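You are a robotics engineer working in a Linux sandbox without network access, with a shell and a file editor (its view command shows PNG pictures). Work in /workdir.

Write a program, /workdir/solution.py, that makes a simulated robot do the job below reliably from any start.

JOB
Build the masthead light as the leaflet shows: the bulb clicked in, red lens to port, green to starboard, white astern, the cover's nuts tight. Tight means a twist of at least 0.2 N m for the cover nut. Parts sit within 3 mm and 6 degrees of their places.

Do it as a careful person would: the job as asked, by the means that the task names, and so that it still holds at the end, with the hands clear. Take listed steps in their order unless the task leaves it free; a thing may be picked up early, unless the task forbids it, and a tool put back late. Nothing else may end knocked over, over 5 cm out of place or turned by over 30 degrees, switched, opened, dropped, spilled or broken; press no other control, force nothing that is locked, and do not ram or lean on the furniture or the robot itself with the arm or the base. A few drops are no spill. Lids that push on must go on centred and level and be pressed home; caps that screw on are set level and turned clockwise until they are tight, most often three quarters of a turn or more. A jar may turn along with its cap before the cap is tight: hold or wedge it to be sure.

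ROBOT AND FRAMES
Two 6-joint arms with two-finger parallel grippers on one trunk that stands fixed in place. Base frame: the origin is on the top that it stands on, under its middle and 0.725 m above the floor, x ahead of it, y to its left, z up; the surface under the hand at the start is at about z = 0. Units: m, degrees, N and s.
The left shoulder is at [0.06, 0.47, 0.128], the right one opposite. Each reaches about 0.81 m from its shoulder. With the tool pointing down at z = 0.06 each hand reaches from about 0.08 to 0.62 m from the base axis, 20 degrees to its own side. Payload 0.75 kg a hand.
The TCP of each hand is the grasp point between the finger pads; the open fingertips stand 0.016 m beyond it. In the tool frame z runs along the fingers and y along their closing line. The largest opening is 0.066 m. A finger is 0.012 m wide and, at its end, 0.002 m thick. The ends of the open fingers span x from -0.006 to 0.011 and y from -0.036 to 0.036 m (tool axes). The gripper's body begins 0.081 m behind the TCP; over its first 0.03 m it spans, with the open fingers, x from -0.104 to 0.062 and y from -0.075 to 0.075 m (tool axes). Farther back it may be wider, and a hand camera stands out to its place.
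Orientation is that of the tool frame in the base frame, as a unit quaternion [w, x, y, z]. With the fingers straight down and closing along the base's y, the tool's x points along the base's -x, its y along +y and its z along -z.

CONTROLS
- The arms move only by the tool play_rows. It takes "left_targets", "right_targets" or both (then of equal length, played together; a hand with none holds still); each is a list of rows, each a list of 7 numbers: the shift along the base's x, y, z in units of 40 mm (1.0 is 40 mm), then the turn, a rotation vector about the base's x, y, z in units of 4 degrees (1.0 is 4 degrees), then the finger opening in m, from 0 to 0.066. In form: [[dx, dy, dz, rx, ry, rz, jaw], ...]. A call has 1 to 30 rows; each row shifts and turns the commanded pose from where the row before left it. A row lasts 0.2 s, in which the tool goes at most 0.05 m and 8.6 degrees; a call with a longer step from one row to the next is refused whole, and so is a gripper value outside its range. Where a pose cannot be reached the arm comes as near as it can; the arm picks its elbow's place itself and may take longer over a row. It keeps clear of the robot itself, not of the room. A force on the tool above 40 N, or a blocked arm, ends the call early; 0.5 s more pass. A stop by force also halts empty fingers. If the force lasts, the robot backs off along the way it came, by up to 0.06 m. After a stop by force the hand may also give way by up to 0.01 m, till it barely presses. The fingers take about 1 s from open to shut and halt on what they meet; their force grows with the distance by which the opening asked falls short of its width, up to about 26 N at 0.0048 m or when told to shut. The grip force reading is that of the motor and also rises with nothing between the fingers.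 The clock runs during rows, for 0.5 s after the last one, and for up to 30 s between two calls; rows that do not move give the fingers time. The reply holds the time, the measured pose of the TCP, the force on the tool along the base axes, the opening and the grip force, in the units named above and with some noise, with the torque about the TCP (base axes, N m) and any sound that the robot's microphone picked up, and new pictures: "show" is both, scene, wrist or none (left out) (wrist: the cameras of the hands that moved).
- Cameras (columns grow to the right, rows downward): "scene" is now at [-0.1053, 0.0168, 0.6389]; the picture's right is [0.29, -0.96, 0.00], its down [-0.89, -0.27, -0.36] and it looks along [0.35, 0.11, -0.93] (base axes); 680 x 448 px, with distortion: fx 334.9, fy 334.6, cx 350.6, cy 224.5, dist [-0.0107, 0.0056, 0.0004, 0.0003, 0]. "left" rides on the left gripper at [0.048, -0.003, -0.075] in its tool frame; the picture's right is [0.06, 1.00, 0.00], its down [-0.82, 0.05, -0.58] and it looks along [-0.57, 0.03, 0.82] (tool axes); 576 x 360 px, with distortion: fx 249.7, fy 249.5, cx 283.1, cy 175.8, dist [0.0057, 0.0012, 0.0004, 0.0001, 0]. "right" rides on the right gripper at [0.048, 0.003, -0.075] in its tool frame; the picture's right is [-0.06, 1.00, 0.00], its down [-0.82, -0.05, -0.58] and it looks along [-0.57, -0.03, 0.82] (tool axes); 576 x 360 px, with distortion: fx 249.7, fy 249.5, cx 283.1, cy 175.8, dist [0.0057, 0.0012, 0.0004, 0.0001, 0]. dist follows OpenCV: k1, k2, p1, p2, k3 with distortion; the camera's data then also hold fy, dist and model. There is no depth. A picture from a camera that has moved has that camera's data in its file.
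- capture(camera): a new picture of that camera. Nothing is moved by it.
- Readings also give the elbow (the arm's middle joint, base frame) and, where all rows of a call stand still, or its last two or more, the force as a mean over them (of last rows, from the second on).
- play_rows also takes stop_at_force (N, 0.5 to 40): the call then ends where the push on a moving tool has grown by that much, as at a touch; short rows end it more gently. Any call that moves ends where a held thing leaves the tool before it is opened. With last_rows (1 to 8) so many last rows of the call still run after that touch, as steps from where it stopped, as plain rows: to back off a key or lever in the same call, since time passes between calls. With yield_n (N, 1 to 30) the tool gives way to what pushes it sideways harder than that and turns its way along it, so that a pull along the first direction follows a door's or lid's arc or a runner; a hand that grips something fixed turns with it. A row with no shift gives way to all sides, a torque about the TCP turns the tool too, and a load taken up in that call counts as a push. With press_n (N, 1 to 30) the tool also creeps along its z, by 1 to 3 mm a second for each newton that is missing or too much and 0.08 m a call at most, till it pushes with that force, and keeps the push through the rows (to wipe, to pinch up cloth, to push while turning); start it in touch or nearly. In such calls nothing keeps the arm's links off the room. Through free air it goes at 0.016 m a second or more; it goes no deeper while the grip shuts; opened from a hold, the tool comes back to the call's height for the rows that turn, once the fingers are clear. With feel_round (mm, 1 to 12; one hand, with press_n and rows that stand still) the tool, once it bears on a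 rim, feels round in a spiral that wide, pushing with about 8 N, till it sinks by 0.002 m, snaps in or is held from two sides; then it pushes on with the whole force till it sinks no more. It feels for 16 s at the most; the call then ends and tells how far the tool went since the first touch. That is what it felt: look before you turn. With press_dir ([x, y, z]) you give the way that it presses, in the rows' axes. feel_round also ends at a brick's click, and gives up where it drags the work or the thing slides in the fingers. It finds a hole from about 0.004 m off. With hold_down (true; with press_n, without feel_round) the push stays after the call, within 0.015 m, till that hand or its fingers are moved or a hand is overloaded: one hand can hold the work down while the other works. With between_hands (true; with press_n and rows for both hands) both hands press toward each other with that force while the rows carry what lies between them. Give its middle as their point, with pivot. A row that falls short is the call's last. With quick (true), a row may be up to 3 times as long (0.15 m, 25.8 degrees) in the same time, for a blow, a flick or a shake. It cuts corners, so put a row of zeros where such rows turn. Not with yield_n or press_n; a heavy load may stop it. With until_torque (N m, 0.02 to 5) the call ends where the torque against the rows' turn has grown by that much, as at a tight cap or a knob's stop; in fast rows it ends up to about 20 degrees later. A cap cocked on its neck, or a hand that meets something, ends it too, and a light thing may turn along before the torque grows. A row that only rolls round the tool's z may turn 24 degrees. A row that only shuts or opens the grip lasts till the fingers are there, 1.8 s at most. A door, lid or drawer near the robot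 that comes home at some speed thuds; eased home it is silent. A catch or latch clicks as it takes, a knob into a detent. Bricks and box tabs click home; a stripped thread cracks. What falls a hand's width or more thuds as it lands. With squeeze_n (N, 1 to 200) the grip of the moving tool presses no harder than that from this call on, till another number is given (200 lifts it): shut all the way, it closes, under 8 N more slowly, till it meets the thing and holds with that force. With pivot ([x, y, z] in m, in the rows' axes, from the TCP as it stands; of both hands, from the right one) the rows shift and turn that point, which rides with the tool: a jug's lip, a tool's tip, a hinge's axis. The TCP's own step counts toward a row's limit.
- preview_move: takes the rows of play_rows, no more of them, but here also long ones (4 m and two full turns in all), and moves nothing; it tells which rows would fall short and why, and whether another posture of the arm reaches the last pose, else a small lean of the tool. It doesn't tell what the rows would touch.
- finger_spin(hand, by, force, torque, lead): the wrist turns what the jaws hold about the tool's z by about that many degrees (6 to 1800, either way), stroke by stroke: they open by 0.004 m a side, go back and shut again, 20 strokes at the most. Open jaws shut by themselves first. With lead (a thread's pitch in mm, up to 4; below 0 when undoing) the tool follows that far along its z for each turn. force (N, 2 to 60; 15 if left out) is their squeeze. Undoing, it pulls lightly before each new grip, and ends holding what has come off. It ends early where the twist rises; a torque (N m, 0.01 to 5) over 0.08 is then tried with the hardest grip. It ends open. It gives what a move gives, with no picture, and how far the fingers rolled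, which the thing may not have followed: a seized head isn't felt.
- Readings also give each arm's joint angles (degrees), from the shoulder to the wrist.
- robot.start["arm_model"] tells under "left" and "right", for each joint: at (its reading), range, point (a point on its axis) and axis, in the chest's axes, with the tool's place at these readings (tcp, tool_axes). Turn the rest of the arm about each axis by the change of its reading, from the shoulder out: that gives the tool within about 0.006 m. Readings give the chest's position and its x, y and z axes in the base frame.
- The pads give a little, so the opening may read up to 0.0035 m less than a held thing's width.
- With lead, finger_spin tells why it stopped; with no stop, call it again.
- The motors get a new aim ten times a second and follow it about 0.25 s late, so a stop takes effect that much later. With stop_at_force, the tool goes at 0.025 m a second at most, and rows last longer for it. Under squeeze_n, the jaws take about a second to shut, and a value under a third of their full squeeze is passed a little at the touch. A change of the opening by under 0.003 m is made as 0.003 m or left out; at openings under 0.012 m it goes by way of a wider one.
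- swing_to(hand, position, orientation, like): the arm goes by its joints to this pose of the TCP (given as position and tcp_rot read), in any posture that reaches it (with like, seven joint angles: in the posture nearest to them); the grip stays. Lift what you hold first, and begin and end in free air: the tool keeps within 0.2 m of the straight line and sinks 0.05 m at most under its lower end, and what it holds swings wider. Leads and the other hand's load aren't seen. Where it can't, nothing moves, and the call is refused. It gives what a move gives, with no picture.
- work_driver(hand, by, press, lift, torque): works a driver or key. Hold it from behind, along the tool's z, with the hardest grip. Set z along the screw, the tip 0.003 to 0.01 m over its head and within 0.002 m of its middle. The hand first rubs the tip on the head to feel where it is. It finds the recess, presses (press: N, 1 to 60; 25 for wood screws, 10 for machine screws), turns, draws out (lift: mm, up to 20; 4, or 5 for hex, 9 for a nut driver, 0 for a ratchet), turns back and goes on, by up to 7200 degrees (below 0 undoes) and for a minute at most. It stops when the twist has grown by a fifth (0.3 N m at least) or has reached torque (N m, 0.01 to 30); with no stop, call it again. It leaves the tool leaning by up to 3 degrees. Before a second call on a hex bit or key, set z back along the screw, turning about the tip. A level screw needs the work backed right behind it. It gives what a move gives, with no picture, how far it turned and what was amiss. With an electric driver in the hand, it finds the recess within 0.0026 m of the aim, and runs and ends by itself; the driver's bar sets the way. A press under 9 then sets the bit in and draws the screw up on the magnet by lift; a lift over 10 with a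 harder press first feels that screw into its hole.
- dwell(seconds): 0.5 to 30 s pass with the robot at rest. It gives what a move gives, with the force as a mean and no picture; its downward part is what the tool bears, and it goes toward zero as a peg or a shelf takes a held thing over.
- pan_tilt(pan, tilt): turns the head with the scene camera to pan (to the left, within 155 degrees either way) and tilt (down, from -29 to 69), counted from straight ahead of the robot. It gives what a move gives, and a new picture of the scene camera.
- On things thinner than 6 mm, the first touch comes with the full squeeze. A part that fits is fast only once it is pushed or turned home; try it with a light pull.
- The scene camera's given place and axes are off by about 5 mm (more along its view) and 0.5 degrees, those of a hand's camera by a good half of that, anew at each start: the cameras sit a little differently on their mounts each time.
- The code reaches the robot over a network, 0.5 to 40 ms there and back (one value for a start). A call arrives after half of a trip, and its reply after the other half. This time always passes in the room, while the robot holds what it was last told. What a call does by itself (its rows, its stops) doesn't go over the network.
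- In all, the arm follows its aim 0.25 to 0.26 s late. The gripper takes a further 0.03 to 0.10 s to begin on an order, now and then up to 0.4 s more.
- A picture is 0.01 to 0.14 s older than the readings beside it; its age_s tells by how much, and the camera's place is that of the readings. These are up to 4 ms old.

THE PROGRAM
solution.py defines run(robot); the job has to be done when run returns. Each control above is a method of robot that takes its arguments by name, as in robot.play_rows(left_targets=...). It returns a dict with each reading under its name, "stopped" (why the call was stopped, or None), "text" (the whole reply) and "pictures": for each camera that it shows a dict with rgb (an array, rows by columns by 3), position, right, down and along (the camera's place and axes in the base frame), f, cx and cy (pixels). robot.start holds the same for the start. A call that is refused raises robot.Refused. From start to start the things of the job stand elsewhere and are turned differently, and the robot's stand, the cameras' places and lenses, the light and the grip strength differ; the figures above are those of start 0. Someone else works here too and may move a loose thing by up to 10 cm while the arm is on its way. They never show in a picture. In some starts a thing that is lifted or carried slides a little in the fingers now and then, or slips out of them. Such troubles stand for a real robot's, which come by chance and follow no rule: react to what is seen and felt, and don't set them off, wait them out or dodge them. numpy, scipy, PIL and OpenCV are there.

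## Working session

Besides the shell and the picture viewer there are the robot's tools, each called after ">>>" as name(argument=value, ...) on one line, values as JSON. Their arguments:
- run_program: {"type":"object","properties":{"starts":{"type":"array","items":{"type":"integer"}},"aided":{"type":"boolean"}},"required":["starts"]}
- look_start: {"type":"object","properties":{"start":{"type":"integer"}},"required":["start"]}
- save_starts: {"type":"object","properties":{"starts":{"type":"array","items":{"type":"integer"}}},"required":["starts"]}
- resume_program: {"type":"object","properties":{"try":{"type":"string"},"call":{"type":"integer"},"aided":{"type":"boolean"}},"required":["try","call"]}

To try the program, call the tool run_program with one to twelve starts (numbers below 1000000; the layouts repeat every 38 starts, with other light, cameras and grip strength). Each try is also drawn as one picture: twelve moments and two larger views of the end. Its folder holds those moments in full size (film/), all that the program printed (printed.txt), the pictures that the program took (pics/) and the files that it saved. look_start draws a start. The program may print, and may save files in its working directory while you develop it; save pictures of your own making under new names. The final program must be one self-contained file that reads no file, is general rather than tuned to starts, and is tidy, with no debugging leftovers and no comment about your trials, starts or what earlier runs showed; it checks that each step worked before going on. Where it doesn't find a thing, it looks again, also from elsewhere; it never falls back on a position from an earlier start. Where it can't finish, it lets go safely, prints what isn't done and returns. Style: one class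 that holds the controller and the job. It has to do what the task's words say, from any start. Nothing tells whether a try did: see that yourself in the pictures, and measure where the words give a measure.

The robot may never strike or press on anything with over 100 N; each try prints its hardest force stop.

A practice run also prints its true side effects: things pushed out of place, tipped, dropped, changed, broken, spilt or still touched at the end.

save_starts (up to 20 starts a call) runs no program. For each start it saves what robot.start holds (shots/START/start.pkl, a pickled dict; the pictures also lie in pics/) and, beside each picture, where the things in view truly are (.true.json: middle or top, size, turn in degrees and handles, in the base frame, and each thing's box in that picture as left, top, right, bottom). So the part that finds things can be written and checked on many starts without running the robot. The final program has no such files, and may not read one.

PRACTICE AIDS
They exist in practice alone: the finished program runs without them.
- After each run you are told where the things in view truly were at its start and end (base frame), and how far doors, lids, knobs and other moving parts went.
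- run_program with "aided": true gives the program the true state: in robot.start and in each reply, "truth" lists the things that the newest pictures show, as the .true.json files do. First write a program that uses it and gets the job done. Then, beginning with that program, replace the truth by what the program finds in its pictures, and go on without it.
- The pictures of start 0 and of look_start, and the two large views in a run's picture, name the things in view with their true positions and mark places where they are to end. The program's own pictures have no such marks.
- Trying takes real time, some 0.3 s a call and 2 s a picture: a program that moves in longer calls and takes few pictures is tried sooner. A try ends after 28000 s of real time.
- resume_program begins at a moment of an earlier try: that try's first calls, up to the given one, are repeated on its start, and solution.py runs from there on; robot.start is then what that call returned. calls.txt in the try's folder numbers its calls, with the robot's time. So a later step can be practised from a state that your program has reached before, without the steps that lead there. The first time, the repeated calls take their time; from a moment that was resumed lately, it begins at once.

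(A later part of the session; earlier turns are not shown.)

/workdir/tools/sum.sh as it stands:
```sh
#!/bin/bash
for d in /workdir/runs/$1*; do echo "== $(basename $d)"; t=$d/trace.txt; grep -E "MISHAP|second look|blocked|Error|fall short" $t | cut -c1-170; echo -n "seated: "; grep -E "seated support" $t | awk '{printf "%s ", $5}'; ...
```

>>> run_program(starts=[6,7,12,20,22,23,24,34], aided=true)

```text
start 6: the program ran to its end; ended at 1846 s after 1270 calls; force stops 0; side effects: none; picture: runs/032_start6/film.png
truly, at the start (base frame, m): red lens middle [0.133, 0.084, 0.025], turned -174.0 degrees; green lens middle [0.165, 0.268, 0.025], turned -134.0 degrees; white lens middle [0.264, 0.209, 0.025], turned 46.0 degrees; light cover middle [0.395, -0.229, 0.01], turned -139.0 degrees; led bulb middle [0.271, 0.369, 0.022], turned -177.0 degrees; cover nut middle [0.372, -0.09, 0.012], turned 100.0 degrees; cover nut middle [0.278, -0.115, 0.012], turned 46.0 degrees; cover nut middle [0.255, -0.338, 0.012], turned 177.0 degrees; bulb block middle [0.295, 0.396, 0.007], turned -53.0 degrees; liner cup middle [0.248, -0.47, 0.033], turned -90.0 degrees; catch pot middle [0.328, -0.63, 0.043], turned -90.0 degrees; leaflet middle [0.58, 0.115, 0.133], turned -91.0 degrees; leaflet middle [0.595, -0.67, 0.133], turned -90.0 degrees
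truly, at the end (base frame, m): red lens middle [0.349, 0.08, 0.075], turned 56.0 degrees; green lens middle [0.348, 0.02, 0.075], turned -56.0 degrees; white lens middle [0.296, 0.049, 0.075], turned 180.0 degrees; light cover middle [0.329, 0.05, 0.11], turned -90.0 degrees; cover nut middle [0.16, -0.053, 0.012], turned 101.0 degrees; cover nut middle [0.312, 0.011, 0.118], turned -31.0 degrees; cover nut middle [0.371, 0.05, 0.118], turned 172.0 degrees; leaflet middle [0.58, 0.115, 0.133], turned -91.0 degrees; bulb block middle [0.295, 0.396, 0.007], turned -53.0 degrees
Trying to fit the red lens: the red lens has slid in the fingers.
Trying to fit the red lens: something is in the left hand's way.
Trying to fit the nut: the nut is not where it was seen.
Trying to fit the nut: the nut cannot be gripped where it is.
KeyError('enough')

start 7: the program ran to its end; ended at 1676 s after 1193 calls; force stops 0; side effects: none; picture: runs/032_start7/film.png
truly, at the start (base frame, m): red lens middle [0.204, 0.512, 0.025], turned -22.0 degrees; green lens middle [0.348, 0.296, 0.025], turned 152.0 degrees; white lens middle [0.203, 0.084, 0.025], turned -162.0 degrees; light cover middle [0.291, -0.074, 0.01], turned 3.0 degrees; led bulb middle [0.165, 0.305, 0.022], turned 118.0 degrees; cover nut middle [0.351, 0.194, 0.012], turned -176.0 degrees; cover nut middle [0.518, -0.139, 0.012], turned -16.0 degrees; cover nut middle [0.193, 0.01, 0.012], turned 85.0 degrees; liner cup middle [0.248, -0.42, 0.033], turned -90.0 degrees; bulb block middle [0.378, 0.42, 0.007], turned -90.0 degrees; catch pot middle [0.328, -0.58, 0.043], turned -90.0 degrees; leaflet middle [0.595, -0.62, 0.133], turned -90.0 degrees; leaflet middle [0.589, 0.142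, 0.133], turned -89.0 degrees; rim seal middle [0.248, -0.78, 0.007], turned -90.0 degrees
truly, at the end (base frame, m): white lens middle [0.296, 0.1, 0.075], turned -179.0 degrees; light cover middle [0.328, 0.1, 0.11], turned -90.0 degrees; cover nut middle [0.312, 0.139, 0.118], turned 118.0 degrees; cover nut middle [0.312, 0.061, 0.118], turned 82.0 degrees; cover nut middle [0.37, 0.1, 0.118], turned -81.0 degrees; liner cup middle [0.248, -0.42, 0.033], turned -90.0 degrees; catch pot middle [0.328, -0.58, 0.043], turned -90.0 degrees; bulb block middle [0.378, 0.42, 0.007], turned -90.0 degrees; leaflet middle [0.595, -0.62, 0.133], turned -90.0 degrees; rim seal middle [0.248, -0.78, 0.007], turned -90.0 degrees; pot lid middle [0.413, -0.78, 0.017], turned -90.0 degrees
Trying to fit the nut: the nut is not where it was seen.
The masthead light is built.

start 12: the program ran to its end; ended at 1480 s after 1027 calls; force stops 0; side effects: none; picture: runs/032_start12/film.png
truly, at the start (base frame, m): red lens middle [0.202, 0.263, 0.025], turned -178.0 degrees; green lens middle [0.074, 0.188, 0.025], turned 68.0 degrees; white lens middle [0.156, 0.359, 0.025], turned -49.0 degrees; light cover middle [0.326, -0.122, 0.01], turned -125.0 degrees; led bulb middle [0.34, 0.227, 0.022], turned 64.0 degrees; cover nut middle [0.194, -0.084, 0.012], turned 55.0 degrees; cover nut middle [0.01, -0.108, 0.012], turned -46.0 degrees; cover nut middle [0.163, -0.161, 0.012], turned -171.0 degrees; liner cup middle [0.198, -0.42, 0.033], turned -90.0 degrees; catch pot middle [0.278, -0.58, 0.043], turned -90.0 degrees; bulb block middle [0.328, 0.42, 0.007], turned -90.0 degrees; leaflet middle [0.545, -0.62, 0.133], turned -90.0 degrees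; leaflet middle [0.54, 0.114, 0.133], turned -88.0 degrees; pot lid middle [0.363, -0.78, 0.017], turned -90.0 degrees
truly, at the end (base frame, m): red lens middle [0.299, 0.129, 0.075], turned 55.0 degrees; white lens middle [0.247, 0.1, 0.075], turned 180.0 degrees; light cover middle [0.279, 0.1, 0.11], turned -90.0 degrees; cover nut middle [0.321, 0.1, 0.118], turned -24.0 degrees; cover nut middle [0.262, 0.139, 0.118], turned 31.0 degrees; cover nut middle [0.262, 0.061, 0.118], turned 101.0 degrees; bulb block middle [0.328, 0.42, 0.007], turned -90.0 degrees; liner cup middle [0.198, -0.42, 0.033], turned -90.0 degrees; catch pot middle [0.278, -0.58, 0.043], turned -90.0 degrees; leaflet middle [0.545, -0.62, 0.133], turned -90.0 degrees; pot lid middle [0.363, -0.78, 0.017], turned -90.0 degrees; rim seal middle [0.198, -0.78, 0.007], turned -90.0 degrees
The masthead light is built.

start 20: the program ran to its end; ended at 1345 s after 934 calls; force stops 0; side effects: none; picture: runs/032_start20/film.png
truly, at the start (base frame, m): red lens middle [0.095, 0.158, 0.025], turned -133.0 degrees; green lens middle [0.334, 0.287, 0.025], turned -117.0 degrees; white lens middle [0.255, 0.338, 0.025], turned -177.0 degrees; light cover middle [0.359, -0.182, 0.01], turned -93.0 degrees; led bulb middle [0.4, 0.395, 0.022], turned 146.0 degrees; cover nut middle [0.194, 0.236, 0.012], turned -33.0 degrees; cover nut middle [0.075, -0.044, 0.012], turned -139.0 degrees; cover nut middle [0.299, -0.056, 0.012], turned -174.0 degrees; liner cup middle [0.198, -0.42, 0.033], turned -90.0 degrees; catch pot middle [0.278, -0.58, 0.043], turned -90.0 degrees; bulb block middle [0.328, 0.42, 0.007], turned -90.0 degrees; leaflet middle [0.545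, -0.62, 0.133], turned -90.0 degrees; pot lid middle [0.363, -0.78, 0.017], turned -90.0 degrees
truly, at the end (base frame, m): white lens middle [0.246, 0.098, 0.075], turned -180.0 degrees; light cover middle [0.279, 0.099, 0.11], turned -90.0 degrees; cover nut middle [0.262, 0.061, 0.118], turned -97.0 degrees; cover nut middle [0.262, 0.139, 0.118], turned 18.0 degrees; cover nut middle [0.321, 0.1, 0.118], turned 88.0 degrees; liner cup middle [0.198, -0.42, 0.033], turned -90.0 degrees; bulb block middle [0.328, 0.42, 0.007], turned -90.0 degrees; catch pot middle [0.278, -0.58, 0.043], turned -90.0 degrees; leaflet middle [0.545, -0.62, 0.133], turned -90.0 degrees; pot lid middle [0.363, -0.78, 0.017], turned -90.0 degrees; rim seal middle [0.198, -0.78, 0.007], turned -90.0 degrees
The masthead light is built.

start 22: the program ran to its end; ended at 1240 s after 838 calls; force stops 0; side effects: none; picture: runs/032_start22/film.png
truly, at the start (base frame, m): red lens middle [0.148, 0.184, 0.025], turned 97.0 degrees; green lens middle [0.237, 0.376, 0.025], turned -176.0 degrees; white lens middle [0.254, 0.253, 0.025], turned -60.0 degrees; light cover middle [0.241, -0.075, 0.01], turned -8.0 degrees; led bulb middle [0.27, 0.314, 0.022], turned 100.0 degrees; cover nut middle [0.106, -0.004, 0.012], turned -112.0 degrees; cover nut middle [0.127, 0.106, 0.012], turned 52.0 degrees; cover nut middle [0.194, 0.066, 0.012], turned 139.0 degrees; bulb block middle [0.378, 0.47, 0.007], turned -90.0 degrees; catch pot middle [0.328, -0.53, 0.043], turned -90.0 degrees; liner cup middle [0.248, -0.37, 0.033], turned -90.0 degrees; leaflet middle [0.595, -0.57, 0.133], turned -90.0 degrees; leaflet middle [0.561, 0.106, 0.133], turned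 -86.0 degrees; rim seal middle [0.248, -0.73, 0.007], turned -90.0 degrees; pot lid middle [0.413, -0.73, 0.017], turned -90.0 degrees
truly, at the end (base frame, m): white lens middle [0.297, 0.15, 0.075], turned -180.0 degrees; light cover middle [0.329, 0.15, 0.11], turned -90.0 degrees; cover nut middle [0.312, 0.111, 0.118], turned 110.0 degrees; cover nut middle [0.37, 0.15, 0.118], turned -16.0 degrees; cover nut middle [0.312, 0.189, 0.118], turned 68.0 degrees; catch pot middle [0.328, -0.53, 0.043], turned -90.0 degrees; liner cup middle [0.248, -0.37, 0.033], turned -90.0 degrees; bulb block middle [0.378, 0.47, 0.007], turned -90.0 degrees; leaflet middle [0.595, -0.57, 0.133], turned -90.0 degrees; rim seal middle [0.248, -0.73, 0.007], turned -90.0 degrees; pot lid middle [0.413, -0.73, 0.017], turned -90.0 degrees
The masthead light is built.

start 23: the program ran to its end; ended at 1479 s after 1041 calls; force stops 0; side effects: none; picture: runs/032_start23/film.png
truly, at the start (base frame, m): red lens middle [0.278, 0.206, 0.025], turned 115.0 degrees; green lens middle [0.166, 0.041, 0.025], turned -113.0 degrees; white lens middle [0.234, 0.149, 0.025], turned -100.0 degrees; light cover middle [0.375, -0.253, 0.01], turned -138.0 degrees; led bulb middle [0.471, 0.313, 0.022], turned 8.0 degrees; cover nut middle [0.459, -0.021, 0.012], turned 139.0 degrees; cover nut middle [0.231, -0.151, 0.012], turned 38.0 degrees; cover nut middle [0.363, -0.076, 0.012], turned 91.0 degrees; bulb block middle [0.378, 0.37, 0.007], turned -90.0 degrees; liner cup middle [0.248, -0.47, 0.033], turned -90.0 degrees; catch pot middle [0.328, -0.63, 0.043], turned -90.0 degrees; leaflet middle [0.595, -0.67, 0.133], turned -90.0 degrees
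truly, at the end (base frame, m): white lens middle [0.296, 0.049, 0.075], turned -180.0 degrees; light cover middle [0.327, 0.051, 0.11], turned -90.0 degrees; cover nut middle [0.312, 0.089, 0.118], turned 58.0 degrees; cover nut middle [0.312, 0.011, 0.118], turned -46.0 degrees; cover nut middle [0.37, 0.05, 0.118], turned 15.0 degrees; liner cup middle [0.248, -0.47, 0.033], turned -90.0 degrees; bulb block middle [0.378, 0.37, 0.007], turned -90.0 degrees; catch pot middle [0.328, -0.63, 0.043], turned -90.0 degrees; leaflet middle [0.595, -0.67, 0.133], turned -90.0 degrees
The masthead light is built.

start 24: the program ran to its end; ended at 1661 s after 1114 calls; force stops 0; side effects: none; picture: runs/032_start24/film.png
truly, at the start (base frame, m): red lens middle [0.156, 0.005, 0.025], turned 4.0 degrees; green lens middle [0.213, 0.367, 0.025], turned -86.0 degrees; white lens middle [0.075, 0.113, 0.025], turned -104.0 degrees; light cover middle [0.339, -0.099, 0.01], turned 57.0 degrees; led bulb middle [0.264, 0.304, 0.022], turned -85.0 degrees; cover nut middle [0.218, -0.057, 0.012], turned 0.0 degrees; cover nut middle [0.207, -0.01, 0.012], turned 80.0 degrees; cover nut middle [0.11, -0.218, 0.012], turned 108.0 degrees; liner cup middle [0.198, -0.42, 0.033], turned -90.0 degrees; catch pot middle [0.278, -0.58, 0.043], turned -90.0 degrees; bulb block middle [0.328, 0.42, 0.007], turned -90.0 degrees; leaflet middle [0.545, -0.62, 0.133], turned -90.0 degrees; leaflet middle [0.528, 0.218, 0.133], turned -85.0 degrees; pot lid middle [0.363, -0.78, 0.017], turned -90.0 degrees
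truly, at the end (base frame, m): red lens middle [0.297, 0.13, 0.075], turned 54.0 degrees; white lens middle [0.246, 0.099, 0.075], turned 180.0 degrees; light cover middle [0.278, 0.1, 0.11], turned -90.0 degrees; cover nut middle [0.262, 0.061, 0.118], turned -90.0 degrees; cover nut middle [0.32, 0.1, 0.118], turned 4.0 degrees; cover nut middle [0.262, 0.139, 0.118], turned -5.0 degrees; liner cup middle [0.198, -0.42, 0.033], turned -90.0 degrees; bulb block middle [0.328, 0.42, 0.007], turned -90.0 degrees; catch pot middle [0.278, -0.58, 0.043], turned -90.0 degrees; leaflet middle [0.545, -0.62, 0.133], turned -90.0 degrees; leaflet middle [0.528, 0.218, 0.133], turned -85.0 degrees; pot lid middle [0.363, -0.78, 0.017], turned -90.0 degrees; rim seal middle [0.198, -0.78, 0.007], turned -90.0 degrees
Trying to fit the nut: stopped in row 6 (left hand): the held thing left the tool; the commanded pose is now the measured one.
Trying to fit the nut: stopped in row 7 (left hand): the held thing left the tool; the commanded pose is now the measured one.
The masthead light is built.

start 34: the program ran to its end; ended at 1394 s after 958 calls; force stops 0; side effects: none; picture: runs/032_start34/film.png
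truly, at the start (base frame, m): red lens middle [0.228, 0.258, 0.025], turned -153.0 degrees; green lens middle [0.416, 0.276, 0.025], turned 85.0 degrees; white lens middle [0.182, -0.013, 0.025], turned -110.0 degrees; light cover middle [0.135, 0.118, 0.01], turned 6.0 degrees; led bulb middle [0.452, 0.075, 0.022], turned -35.0 degrees; cover nut middle [0.324, -0.173, 0.012], turned 125.0 degrees; cover nut middle [0.432, -0.033, 0.012], turned 115.0 degrees; cover nut middle [0.414, -0.137, 0.012], turned 151.0 degrees; bulb block middle [0.378, 0.37, 0.007], turned -90.0 degrees; leaflet middle [0.593, 0.102, 0.133], turned -90.0 degrees
truly, at the end (base frame, m): red lens middle [0.347, 0.08, 0.075], turned 55.0 degrees; white lens middle [0.296, 0.049, 0.075], turned -179.0 degrees; light cover middle [0.327, 0.05, 0.11], turned -90.0 degrees; cover nut middle [0.312, 0.011, 0.118], turned 70.0 degrees; cover nut middle [0.37, 0.05, 0.118], turned 129.0 degrees; cover nut middle [0.312, 0.089, 0.118], turned -15.0 degrees; liner cup middle [0.248, -0.47, 0.033], turned -90.0 degrees; bulb block middle [0.378, 0.37, 0.007], turned -90.0 degrees; catch pot middle [0.328, -0.63, 0.043], turned -90.0 degrees; leaflet middle [0.595, -0.67, 0.133], turned -90.0 degrees
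Trying to fit the nut: the nut is not where it was seen.
The masthead light is built.
```

```bash
cd /workdir; tools/sum.sh 032
```

```text
== 032_start12
 187   281 left hand would fall short: row 9 (row 9: the arm would meet the robot's body; short by 0.014 m and 2.0 degrees; no clear posture reaches the last pose from he
 188   281 left hand would fall short: row 9 (row 9: the arm would meet the robot's body; short by 0.014 m and 7.0 degrees; no clear posture reaches the last pose from he
 189   281 left hand would fall short: row 9 (row 9: the arm would meet the robot's body; short by 0.008 m and 4.0 degrees; no clear posture reaches the last pose from he
 190   281 left hand would fall short: row 9 (row 9: the arm would meet the robot's body; short by 0.009 m and 1.0 degrees; no clear posture reaches the last pose from he
 191   281 left hand would fall short: row 9 (row 9: the arm would meet the robot's body; short by 0.017 m and 3.0 degrees; no clear posture reaches the last pose from he
 192   281 left hand would fall short: row 9 (row 9: the arm would meet the robot's body; short by 0.008 m and 2.0 degrees; no clear posture reaches the last pose from he
 193   281 left hand would fall short: row 9 (row 9: the arm would meet the robot's body; short by 0.019 m and 4.0 degrees; no clear posture reaches the last pose from he
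 194   281 left hand would fall short: row 9 (row 9: the arm would meet the robot's body; short by 0.016 m and 7.0 degrees; no clear posture reaches the last pose from he
 195   281 left hand would fall short: row 9 (row 9: the arm would meet the robot's body; short by 0.011 m and 5.0 degrees; no clear posture reaches the last pose from he
 196   281 left hand would fall short: row 9 (row 9: the arm would meet the robot's body; short by 0.014 m and 6.0 degrees; no clear posture reaches the last pose from he
 197   281 left hand would fall short: row 9 (row 9: the arm would meet the robot's body; short by 0.009 m and 1.0 degrees; no clear posture reaches the last pose from he
seated: 0.56 0.73 0.89 0.69 0.87 0.90 0.90 0.94  tight: 2 2 2 2 2 2  entries: 8  legs: 12  min inspect: 0.49 bulb 0.51 white lens 
== 032_start20
seated: 0.52 0.78 0.93 0.76 0.79 0.89 0.88 0.92  tight: 2 2 2 2 2 2  entries: 9  legs: 10  min inspect: 0.54 cover 0.58 cover 
== 032_start22
seated: 0.55 0.79 0.88 0.68 0.85 0.84 0.86 0.87  tight: 2 2 2 2 2 2  entries: 8  legs: 9  min inspect: 0.49 bulb 0.54 cover 
== 032_start23
seated: 0.63 0.74 0.91 0.76 0.68 0.91 0.86 0.92  tight: 2 2 2 2 2 2  entries: 8  legs: 12  min inspect: 0.40 cover 0.48 cover 
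== 032_start24
 107   156 second look 0.37 0.60 [-0.29  0.23  2.59  0.53  0.26  0.12]
 683  1004 MISHAP stopped in row 6 (left hand): the held thing left the tool; the commanded pose is now the measured one [('cover nut', [0.205, -0.084, 0.012], 11.0, 180)
 699  1027 second look 0.11 0.15 [-0.9  -4.66  4.82 -2.3  -0.61 -0.71]
 768  1186 MISHAP stopped in row 7 (left hand): the held thing left the tool; the commanded pose is now the measured one [('cover nut', [0.147, 0.206, 0.011], -168.0, 65)
seated: 0.50 0.68 0.86 0.72 0.85 0.85 0.88 0.16 0.93  tight: 2 2 2 2 2 2  entries: 10  legs: 14  min inspect: 0.59 nut 0.63 cover 
== 032_start34
 627   950 MISHAP the nut is not where it was seen []
seated: 0.53 0.68 0.88 0.73 0.86 0.80 0.86 0.93  tight: 2 2 2 2 2 2  entries: 8  legs: 11  min inspect: 0.05 nut 0.65 bulb 
== 032_start6
 565   842 MISHAP the red lens has slid in the fingers []
 574   854 blocked [6.0, 6.1] [-2.85  1.83 -5.04 -0.01  0.21  0.09]
 574   854 MISHAP something is in the left hand's way []
1098  1564 MISHAP the nut is not where it was seen []
1270  1846 MISHAP the nut cannot be gripped where it is []
seated: 0.55 0.83 0.85 0.74 0.69 0.84 0.87  tight:  entries: 33  legs: 14  min inspect: 0.06 nut 0.52 bulb 
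== 032_start7
 105   155 left hand would fall short: row 9 (row 9: the arm would meet the robot's body; short by 0.013 m and 5.0 degrees; no clear posture reaches the last pose from he
 106   155 left hand would fall short: row 9 (row 9: the arm would meet the robot's body; short by 0.009 m and 3.0 degrees; no clear posture reaches the last pose from he
 107   155 left hand would fall short: row 9 (row 9: the arm would meet the robot's body; short by 0.006 m and 2.0 degrees; no clear posture reaches the last pose from he
 108   155 left hand would fall short: row 9 (row 9: the arm would meet the robot's body; short by 0.009 m and 3.0 degrees; no clear posture reaches the last pose from he
 109   155 left hand would fall short: row 9 (row 9: the arm would meet the robot's body; short by 0.008 m and 3.0 degrees; no clear posture reaches the last pose from he
 110   155 left hand would fall short: row 9 (row 9: the arm would meet the robot's body; short by 0.008 m and 3.0 degrees; no clear posture reaches the last pose from he
 111   155 left hand would fall short: row 9 (row 9: the arm would meet the robot's body; short by 0.01 m and 3.0 degrees; no clear posture reaches the last pose from her
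 117   172 left hand would fall short: row 9 (row 9: the arm would meet the robot's body; short by 0.002 m and 6.0 degrees; no clear posture reaches the last pose from he
 390   571 MISHAP the nut is not where it was seen []
seated: 0.60 0.81 0.89 0.73 0.76 0.91 0.90 0.92  tight: 2 2 2 2 2 2  entries: 8  legs: 12  min inspect: 0.03 nut 0.55 cover 
```

```bash
cd /workdir && wc -l src/*.py && cat src/a_base.py src/b_parts.py
```

```text
  107 src/a_base.py
   99 src/b_parts.py
  265 src/c_vision.py
  196 src/d_arm.py
  117 src/e_plan.py
  640 src/f_job.py
 1424 total
"""Builds the masthead light: bulb, red, green and white lens, cover, three nuts.

The scene camera finds the parts. Each arm calibrates itself on the table's
texture and measures a part with its hand camera before and after gripping it.
The arm nearer to the light builds; parts that it cannot take upright are first
moved to a free spot. Lengths are in metres and angles in radians; poses are
4 x 4 matrices.
"""
from contextlib import suppress
from itertools import combinations, product
from types import SimpleNamespace as Record

import cv2
import numpy as np
from numpy.linalg import inv, norm
from scipy import ndimage
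from scipy.spatial import ConvexHull
from scipy.spatial.transform import Rotation

MM = 0.001
DEG = np.pi / 180
UP = np.array([0.0, 0.0, 1.0])


# ------------------------------------------------------------------ geometry

def pose(turn=(0, 0, 0), place=(0, 0, 0)):
    """Pose from a rotation vector and a position."""
    matrix = np.eye(4)
    matrix[:3, :3] = cv2.Rodrigues(np.array(turn, float))[0]
    matrix[:3, 3] = place
    return matrix


def about_y(angle):
    return pose((0, angle, 0))


def about_z(angle):
    return pose((0, 0, angle))


def shift(x=0.0, y=0.0, z=0.0):
    return pose(place=(x, y, z))


def nudge(step):
    """Pose from six numbers: a shift, then a rotation vector."""
    return pose(step[3:], step[:3])


def difference(goal, start):
    """Shift and rotation vector, in the outer axes, from one pose to another."""
    turn = Rotation.from_matrix(goal[:3, :3] @ start[:3, :3].T).as_rotvec()
    return np.r_[goal[:3, 3] - start[:3, 3], turn]


def doubts(shifts, turns):
    """Expected size of a pose's error, from mm and degrees."""
    return np.r_[np.ones(3) * shifts * MM, np.ones(3) * turns * DEG]


def apply(matrix, points):
    return points @ matrix[:3, :3].T + matrix[:3, 3]


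def tilt(matrix):
    """Angle between a pose's z axis and the vertical."""
    return np.arccos(np.clip(matrix[..., 2, 2], -1, 1))


def upright(matrix):
    return matrix[2, 2] > 0.9


def on_its_side(matrix):
    return abs(matrix[2, 2]) < 0.9


def ramp(values, zero, one):
    return np.clip((values - zero) / (one - zero), 0, 1)


def around(count):
    return np.arange(count) * 2 * np.pi / count


def arc(radius, angles):
    return radius * np.c_[np.cos(angles), np.sin(angles)]


def circle(radius, centre=(0, 0)):
    return arc(radius, around(24 + int(radius))) + centre


def rectangle(x0, x1, y0, y1):
    return np.array([(x0, y0), (x1, y0), (x1, y1), (x0, y1)])


def rim(outline, height):
    """Corners of a level outline that is given anticlockwise and in mm."""
    return np.array([(x, y, height) for x, y in outline]) * MM


def prism(outline, low, high):
    return np.array([rim(outline, low), rim(outline, high)])


# --------------------------------------------------------------------- parts
# Each kind of part has its origin under its middle, z up as it is fitted.
#   solids   convex pieces of its body
#   cues     colours in which solids stand out from what is around them
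#   rims     level edges and, with walls, upright ones, which are fitted to close pictures
#   rests    poses in which it can lie on the table, upright first
#   grasps   poses of the tool on it; with the final ones it can be fitted
#   width    what the fingers read on it; opening: how wide they come and go
#   entry    height over its seat from which it must go straight down
#   inside   height over its seat under which it has surely found the way in

PAD_X = 0.0022


def grasps(yaws, leans, tips, place=np.eye(4), pad=0.0):
    """Tool poses with the pads over a place and the fingertips at a height in mm."""
    return [place @ about_z(yaw) @ shift(z=(tips + 7 * abs(np.cos(lean)) + 6 * abs(np.sin(lean))) * MM)
            @ about_y(np.pi - lean) @ shift(-pad, 0, -0.009)
            for yaw in yaws for lean in np.array(leans) * DEG]


def part_kind(axis=0.0, berth=0.0, tint=np.eye(3), fallen=None, **fields):
    kind = Record(axis=axis, berth=berth, tint=tint, fallen=fallen or fields["cues"], **fields)
    kind.grasps = np.array(kind.grasps)
    kind.final = (kind.grasps[:, 2, 2] < -0.999) & (norm(kind.grasps[:, :2, 3], axis=1) < 0.005)
    return kind


def lens(colour, half_angle, tint):
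    angles = np.linspace(-half_angle, half_angle, 13) * DEG
    outer, inner = (arc(radius, angles) - (RING, 0) for radius in (RING + 1.6, RING - 1.6))
    wall, brim = ([prism([outer[i], outer[i + 2], inner[i + 2], inner[i]], low, 50) for i in range(0, 12, 2)]
                  for low in (0, 42))
    whole = prism(np.r_[outer, inner[::-1]], 0, 49.5)
    places = [shift(-RING * MM) @ about_z(angle * DEG) @ shift(RING * MM) for angle in (0, -28, 28)]
    return part_kind(
        name=colour + " lens", radius=0.04, round=False, width=0.0035, opening=0.028, entry=0.011, inside=0.004,
        berth=0.005, axis=-RING * MM, tint=[tint], solids=wall, rims=whole, walls=[whole] * 4, rests=[np.eye(4)],
        cues=[("grey", wall), ("white", brim)] if colour == "white" else [(colour, wall)],
        grasps=sum((grasps(around(2) + 90 * DEG, range(-40, 41, 10), 28, place, PAD_X) for place in places), []))


RING = 42.5
STUD_TOP = 0.116
POSTS = arc(RING, np.array([0, -112.5, 112.5]) * DEG)
PLATE = prism(rectangle(-85, 85, -85, 85), 0, 5)
DISH = prism(circle(57), 37.5, 58)
LIGHT = Record(
    name="light", radius=0.085, round=False, axis=0.0, tint=np.eye(3), rests=[np.eye(4)],
    solids=[PLATE, DISH] + [prism(circle(4, post), 58, 116) for post in POSTS],
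    rims=[rim(rectangle(-84.5, 84.5, -84.5, 84.5), 4.8), rim(circle(12.3), 62)], walls=[],
    cues=[("dark", [DISH]), ("plain", [PLATE]), ("red", [prism(rectangle(-18, 42, 63, 81), 5, 5)]),
          ("green", [prism(rectangle(-18, 42, -81, -63), 5, 5)])])

BULB_BODY = prism(circle(10.7), 17, 43)
BULB_FOOT = prism(circle(7.5), 0, 17)
BULB = part_kind(
    name="bulb", radius=0.016, round=True, width=0.0195, opening=0.038, entry=0.015, inside=0.008,
    solids=[BULB_BODY, BULB_FOOT], rims=[BULB_BODY[0], rim(circle(9.6), 44)], walls=[BULB_BODY],
    rests=[np.eye(4), shift(-0.028, 0, 0.0103) @ about_y(90 * DEG)],
    cues=[("white", [BULB_BODY]), ("plain", [BULB_BODY, BULB_FOOT]), ("yellow", [BULB_BODY])],
    grasps=grasps(around(18), range(-90, 91, 15), 24))

COVER_DISC = prism(circle(56.6), 0, 6)
ARROW = prism([(15, -8.5), (32, 0), (15, 8.5)], 6.1, 6.1)
COVER = part_kind(
    name="cover", radius=0.057, round=False, width=0.023, opening=0.046, entry=0.0185, inside=0.004,
    solids=[COVER_DISC, prism(circle(12), 6, 19)], rests=[np.eye(4)],
    rims=[*COVER_DISC, ARROW[1]] + [rim(circle(3.9, post), 6) for post in POSTS], walls=[],
    cues=[("plain", [COVER_DISC]), ("dark", [COVER_DISC]), ("bright", [ARROW])],
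    grasps=grasps(around(18), range(-40, 41, 10), 8.5))
COVER.final &= COVER.grasps[:, 0, 0] > 0.7  # the hand camera must see the arrow

NUT_HEAD = prism(circle(12), 12.4, 22.5)
NUT_NECK = prism(circle(6.7), 0.4, 12.4)
NUT_FLIP = shift(z=0.023) @ about_y(np.pi)
NUT = part_kind(
    name="nut", radius=0.014, round=True, width=0.0235, opening=0.038, entry=0.0125, inside=0.0085,
    solids=[NUT_HEAD, NUT_NECK], walls=[NUT_HEAD, NUT_NECK],
    rims=[*prism(circle(11.7), 12.4, 23.5), NUT_NECK[0], *prism(circle(3.4), 0, 23)],
    rests=[np.eye(4), shift(-0.0145, 0, 0.012) @ about_y(90 * DEG), shift(-0.013, 0, 0.006) @ about_y(66 * DEG),
           NUT_FLIP],
    cues=[("plain", [prism(circle(12), 20, 23)]), ("dark", [prism(circle(3.4), 23, 23)])],
    fallen=[("plain", [NUT_HEAD, NUT_NECK]), ("shiny", [prism(circle(13), 0, 25)])],
    grasps=(grasps(around(18), range(-50, 51, 10), 7) + grasps(around(18), (-110, -90, -70, 70, 90, 110), 11)
            + grasps(around(18), (-45, -20, 0, 20, 45), 2.8, NUT_FLIP)))

RED = lens("red", 49.3, (1, -1, 0))
GREEN = lens("green", 49.3, (-1, 1.3, -0.3))
WHITE = lens("white", 60.7, (0.6, 0.2, 0))

# The leaflet's steps: each part with its seat on the light, whose x points to the bow.
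STEPS = ([(BULB, shift(z=0.05))]
         + [(kind, about_z(bearing * DEG) @ shift(RING * MM, 0, 0.05))
            for kind, bearing in ((RED, 56.25), (GREEN, -56.25), (WHITE, 180))]
         + [(COVER, shift(z=0.101))]
         + [(NUT, shift(*post * MM, 0.107)) for post in POSTS])
```

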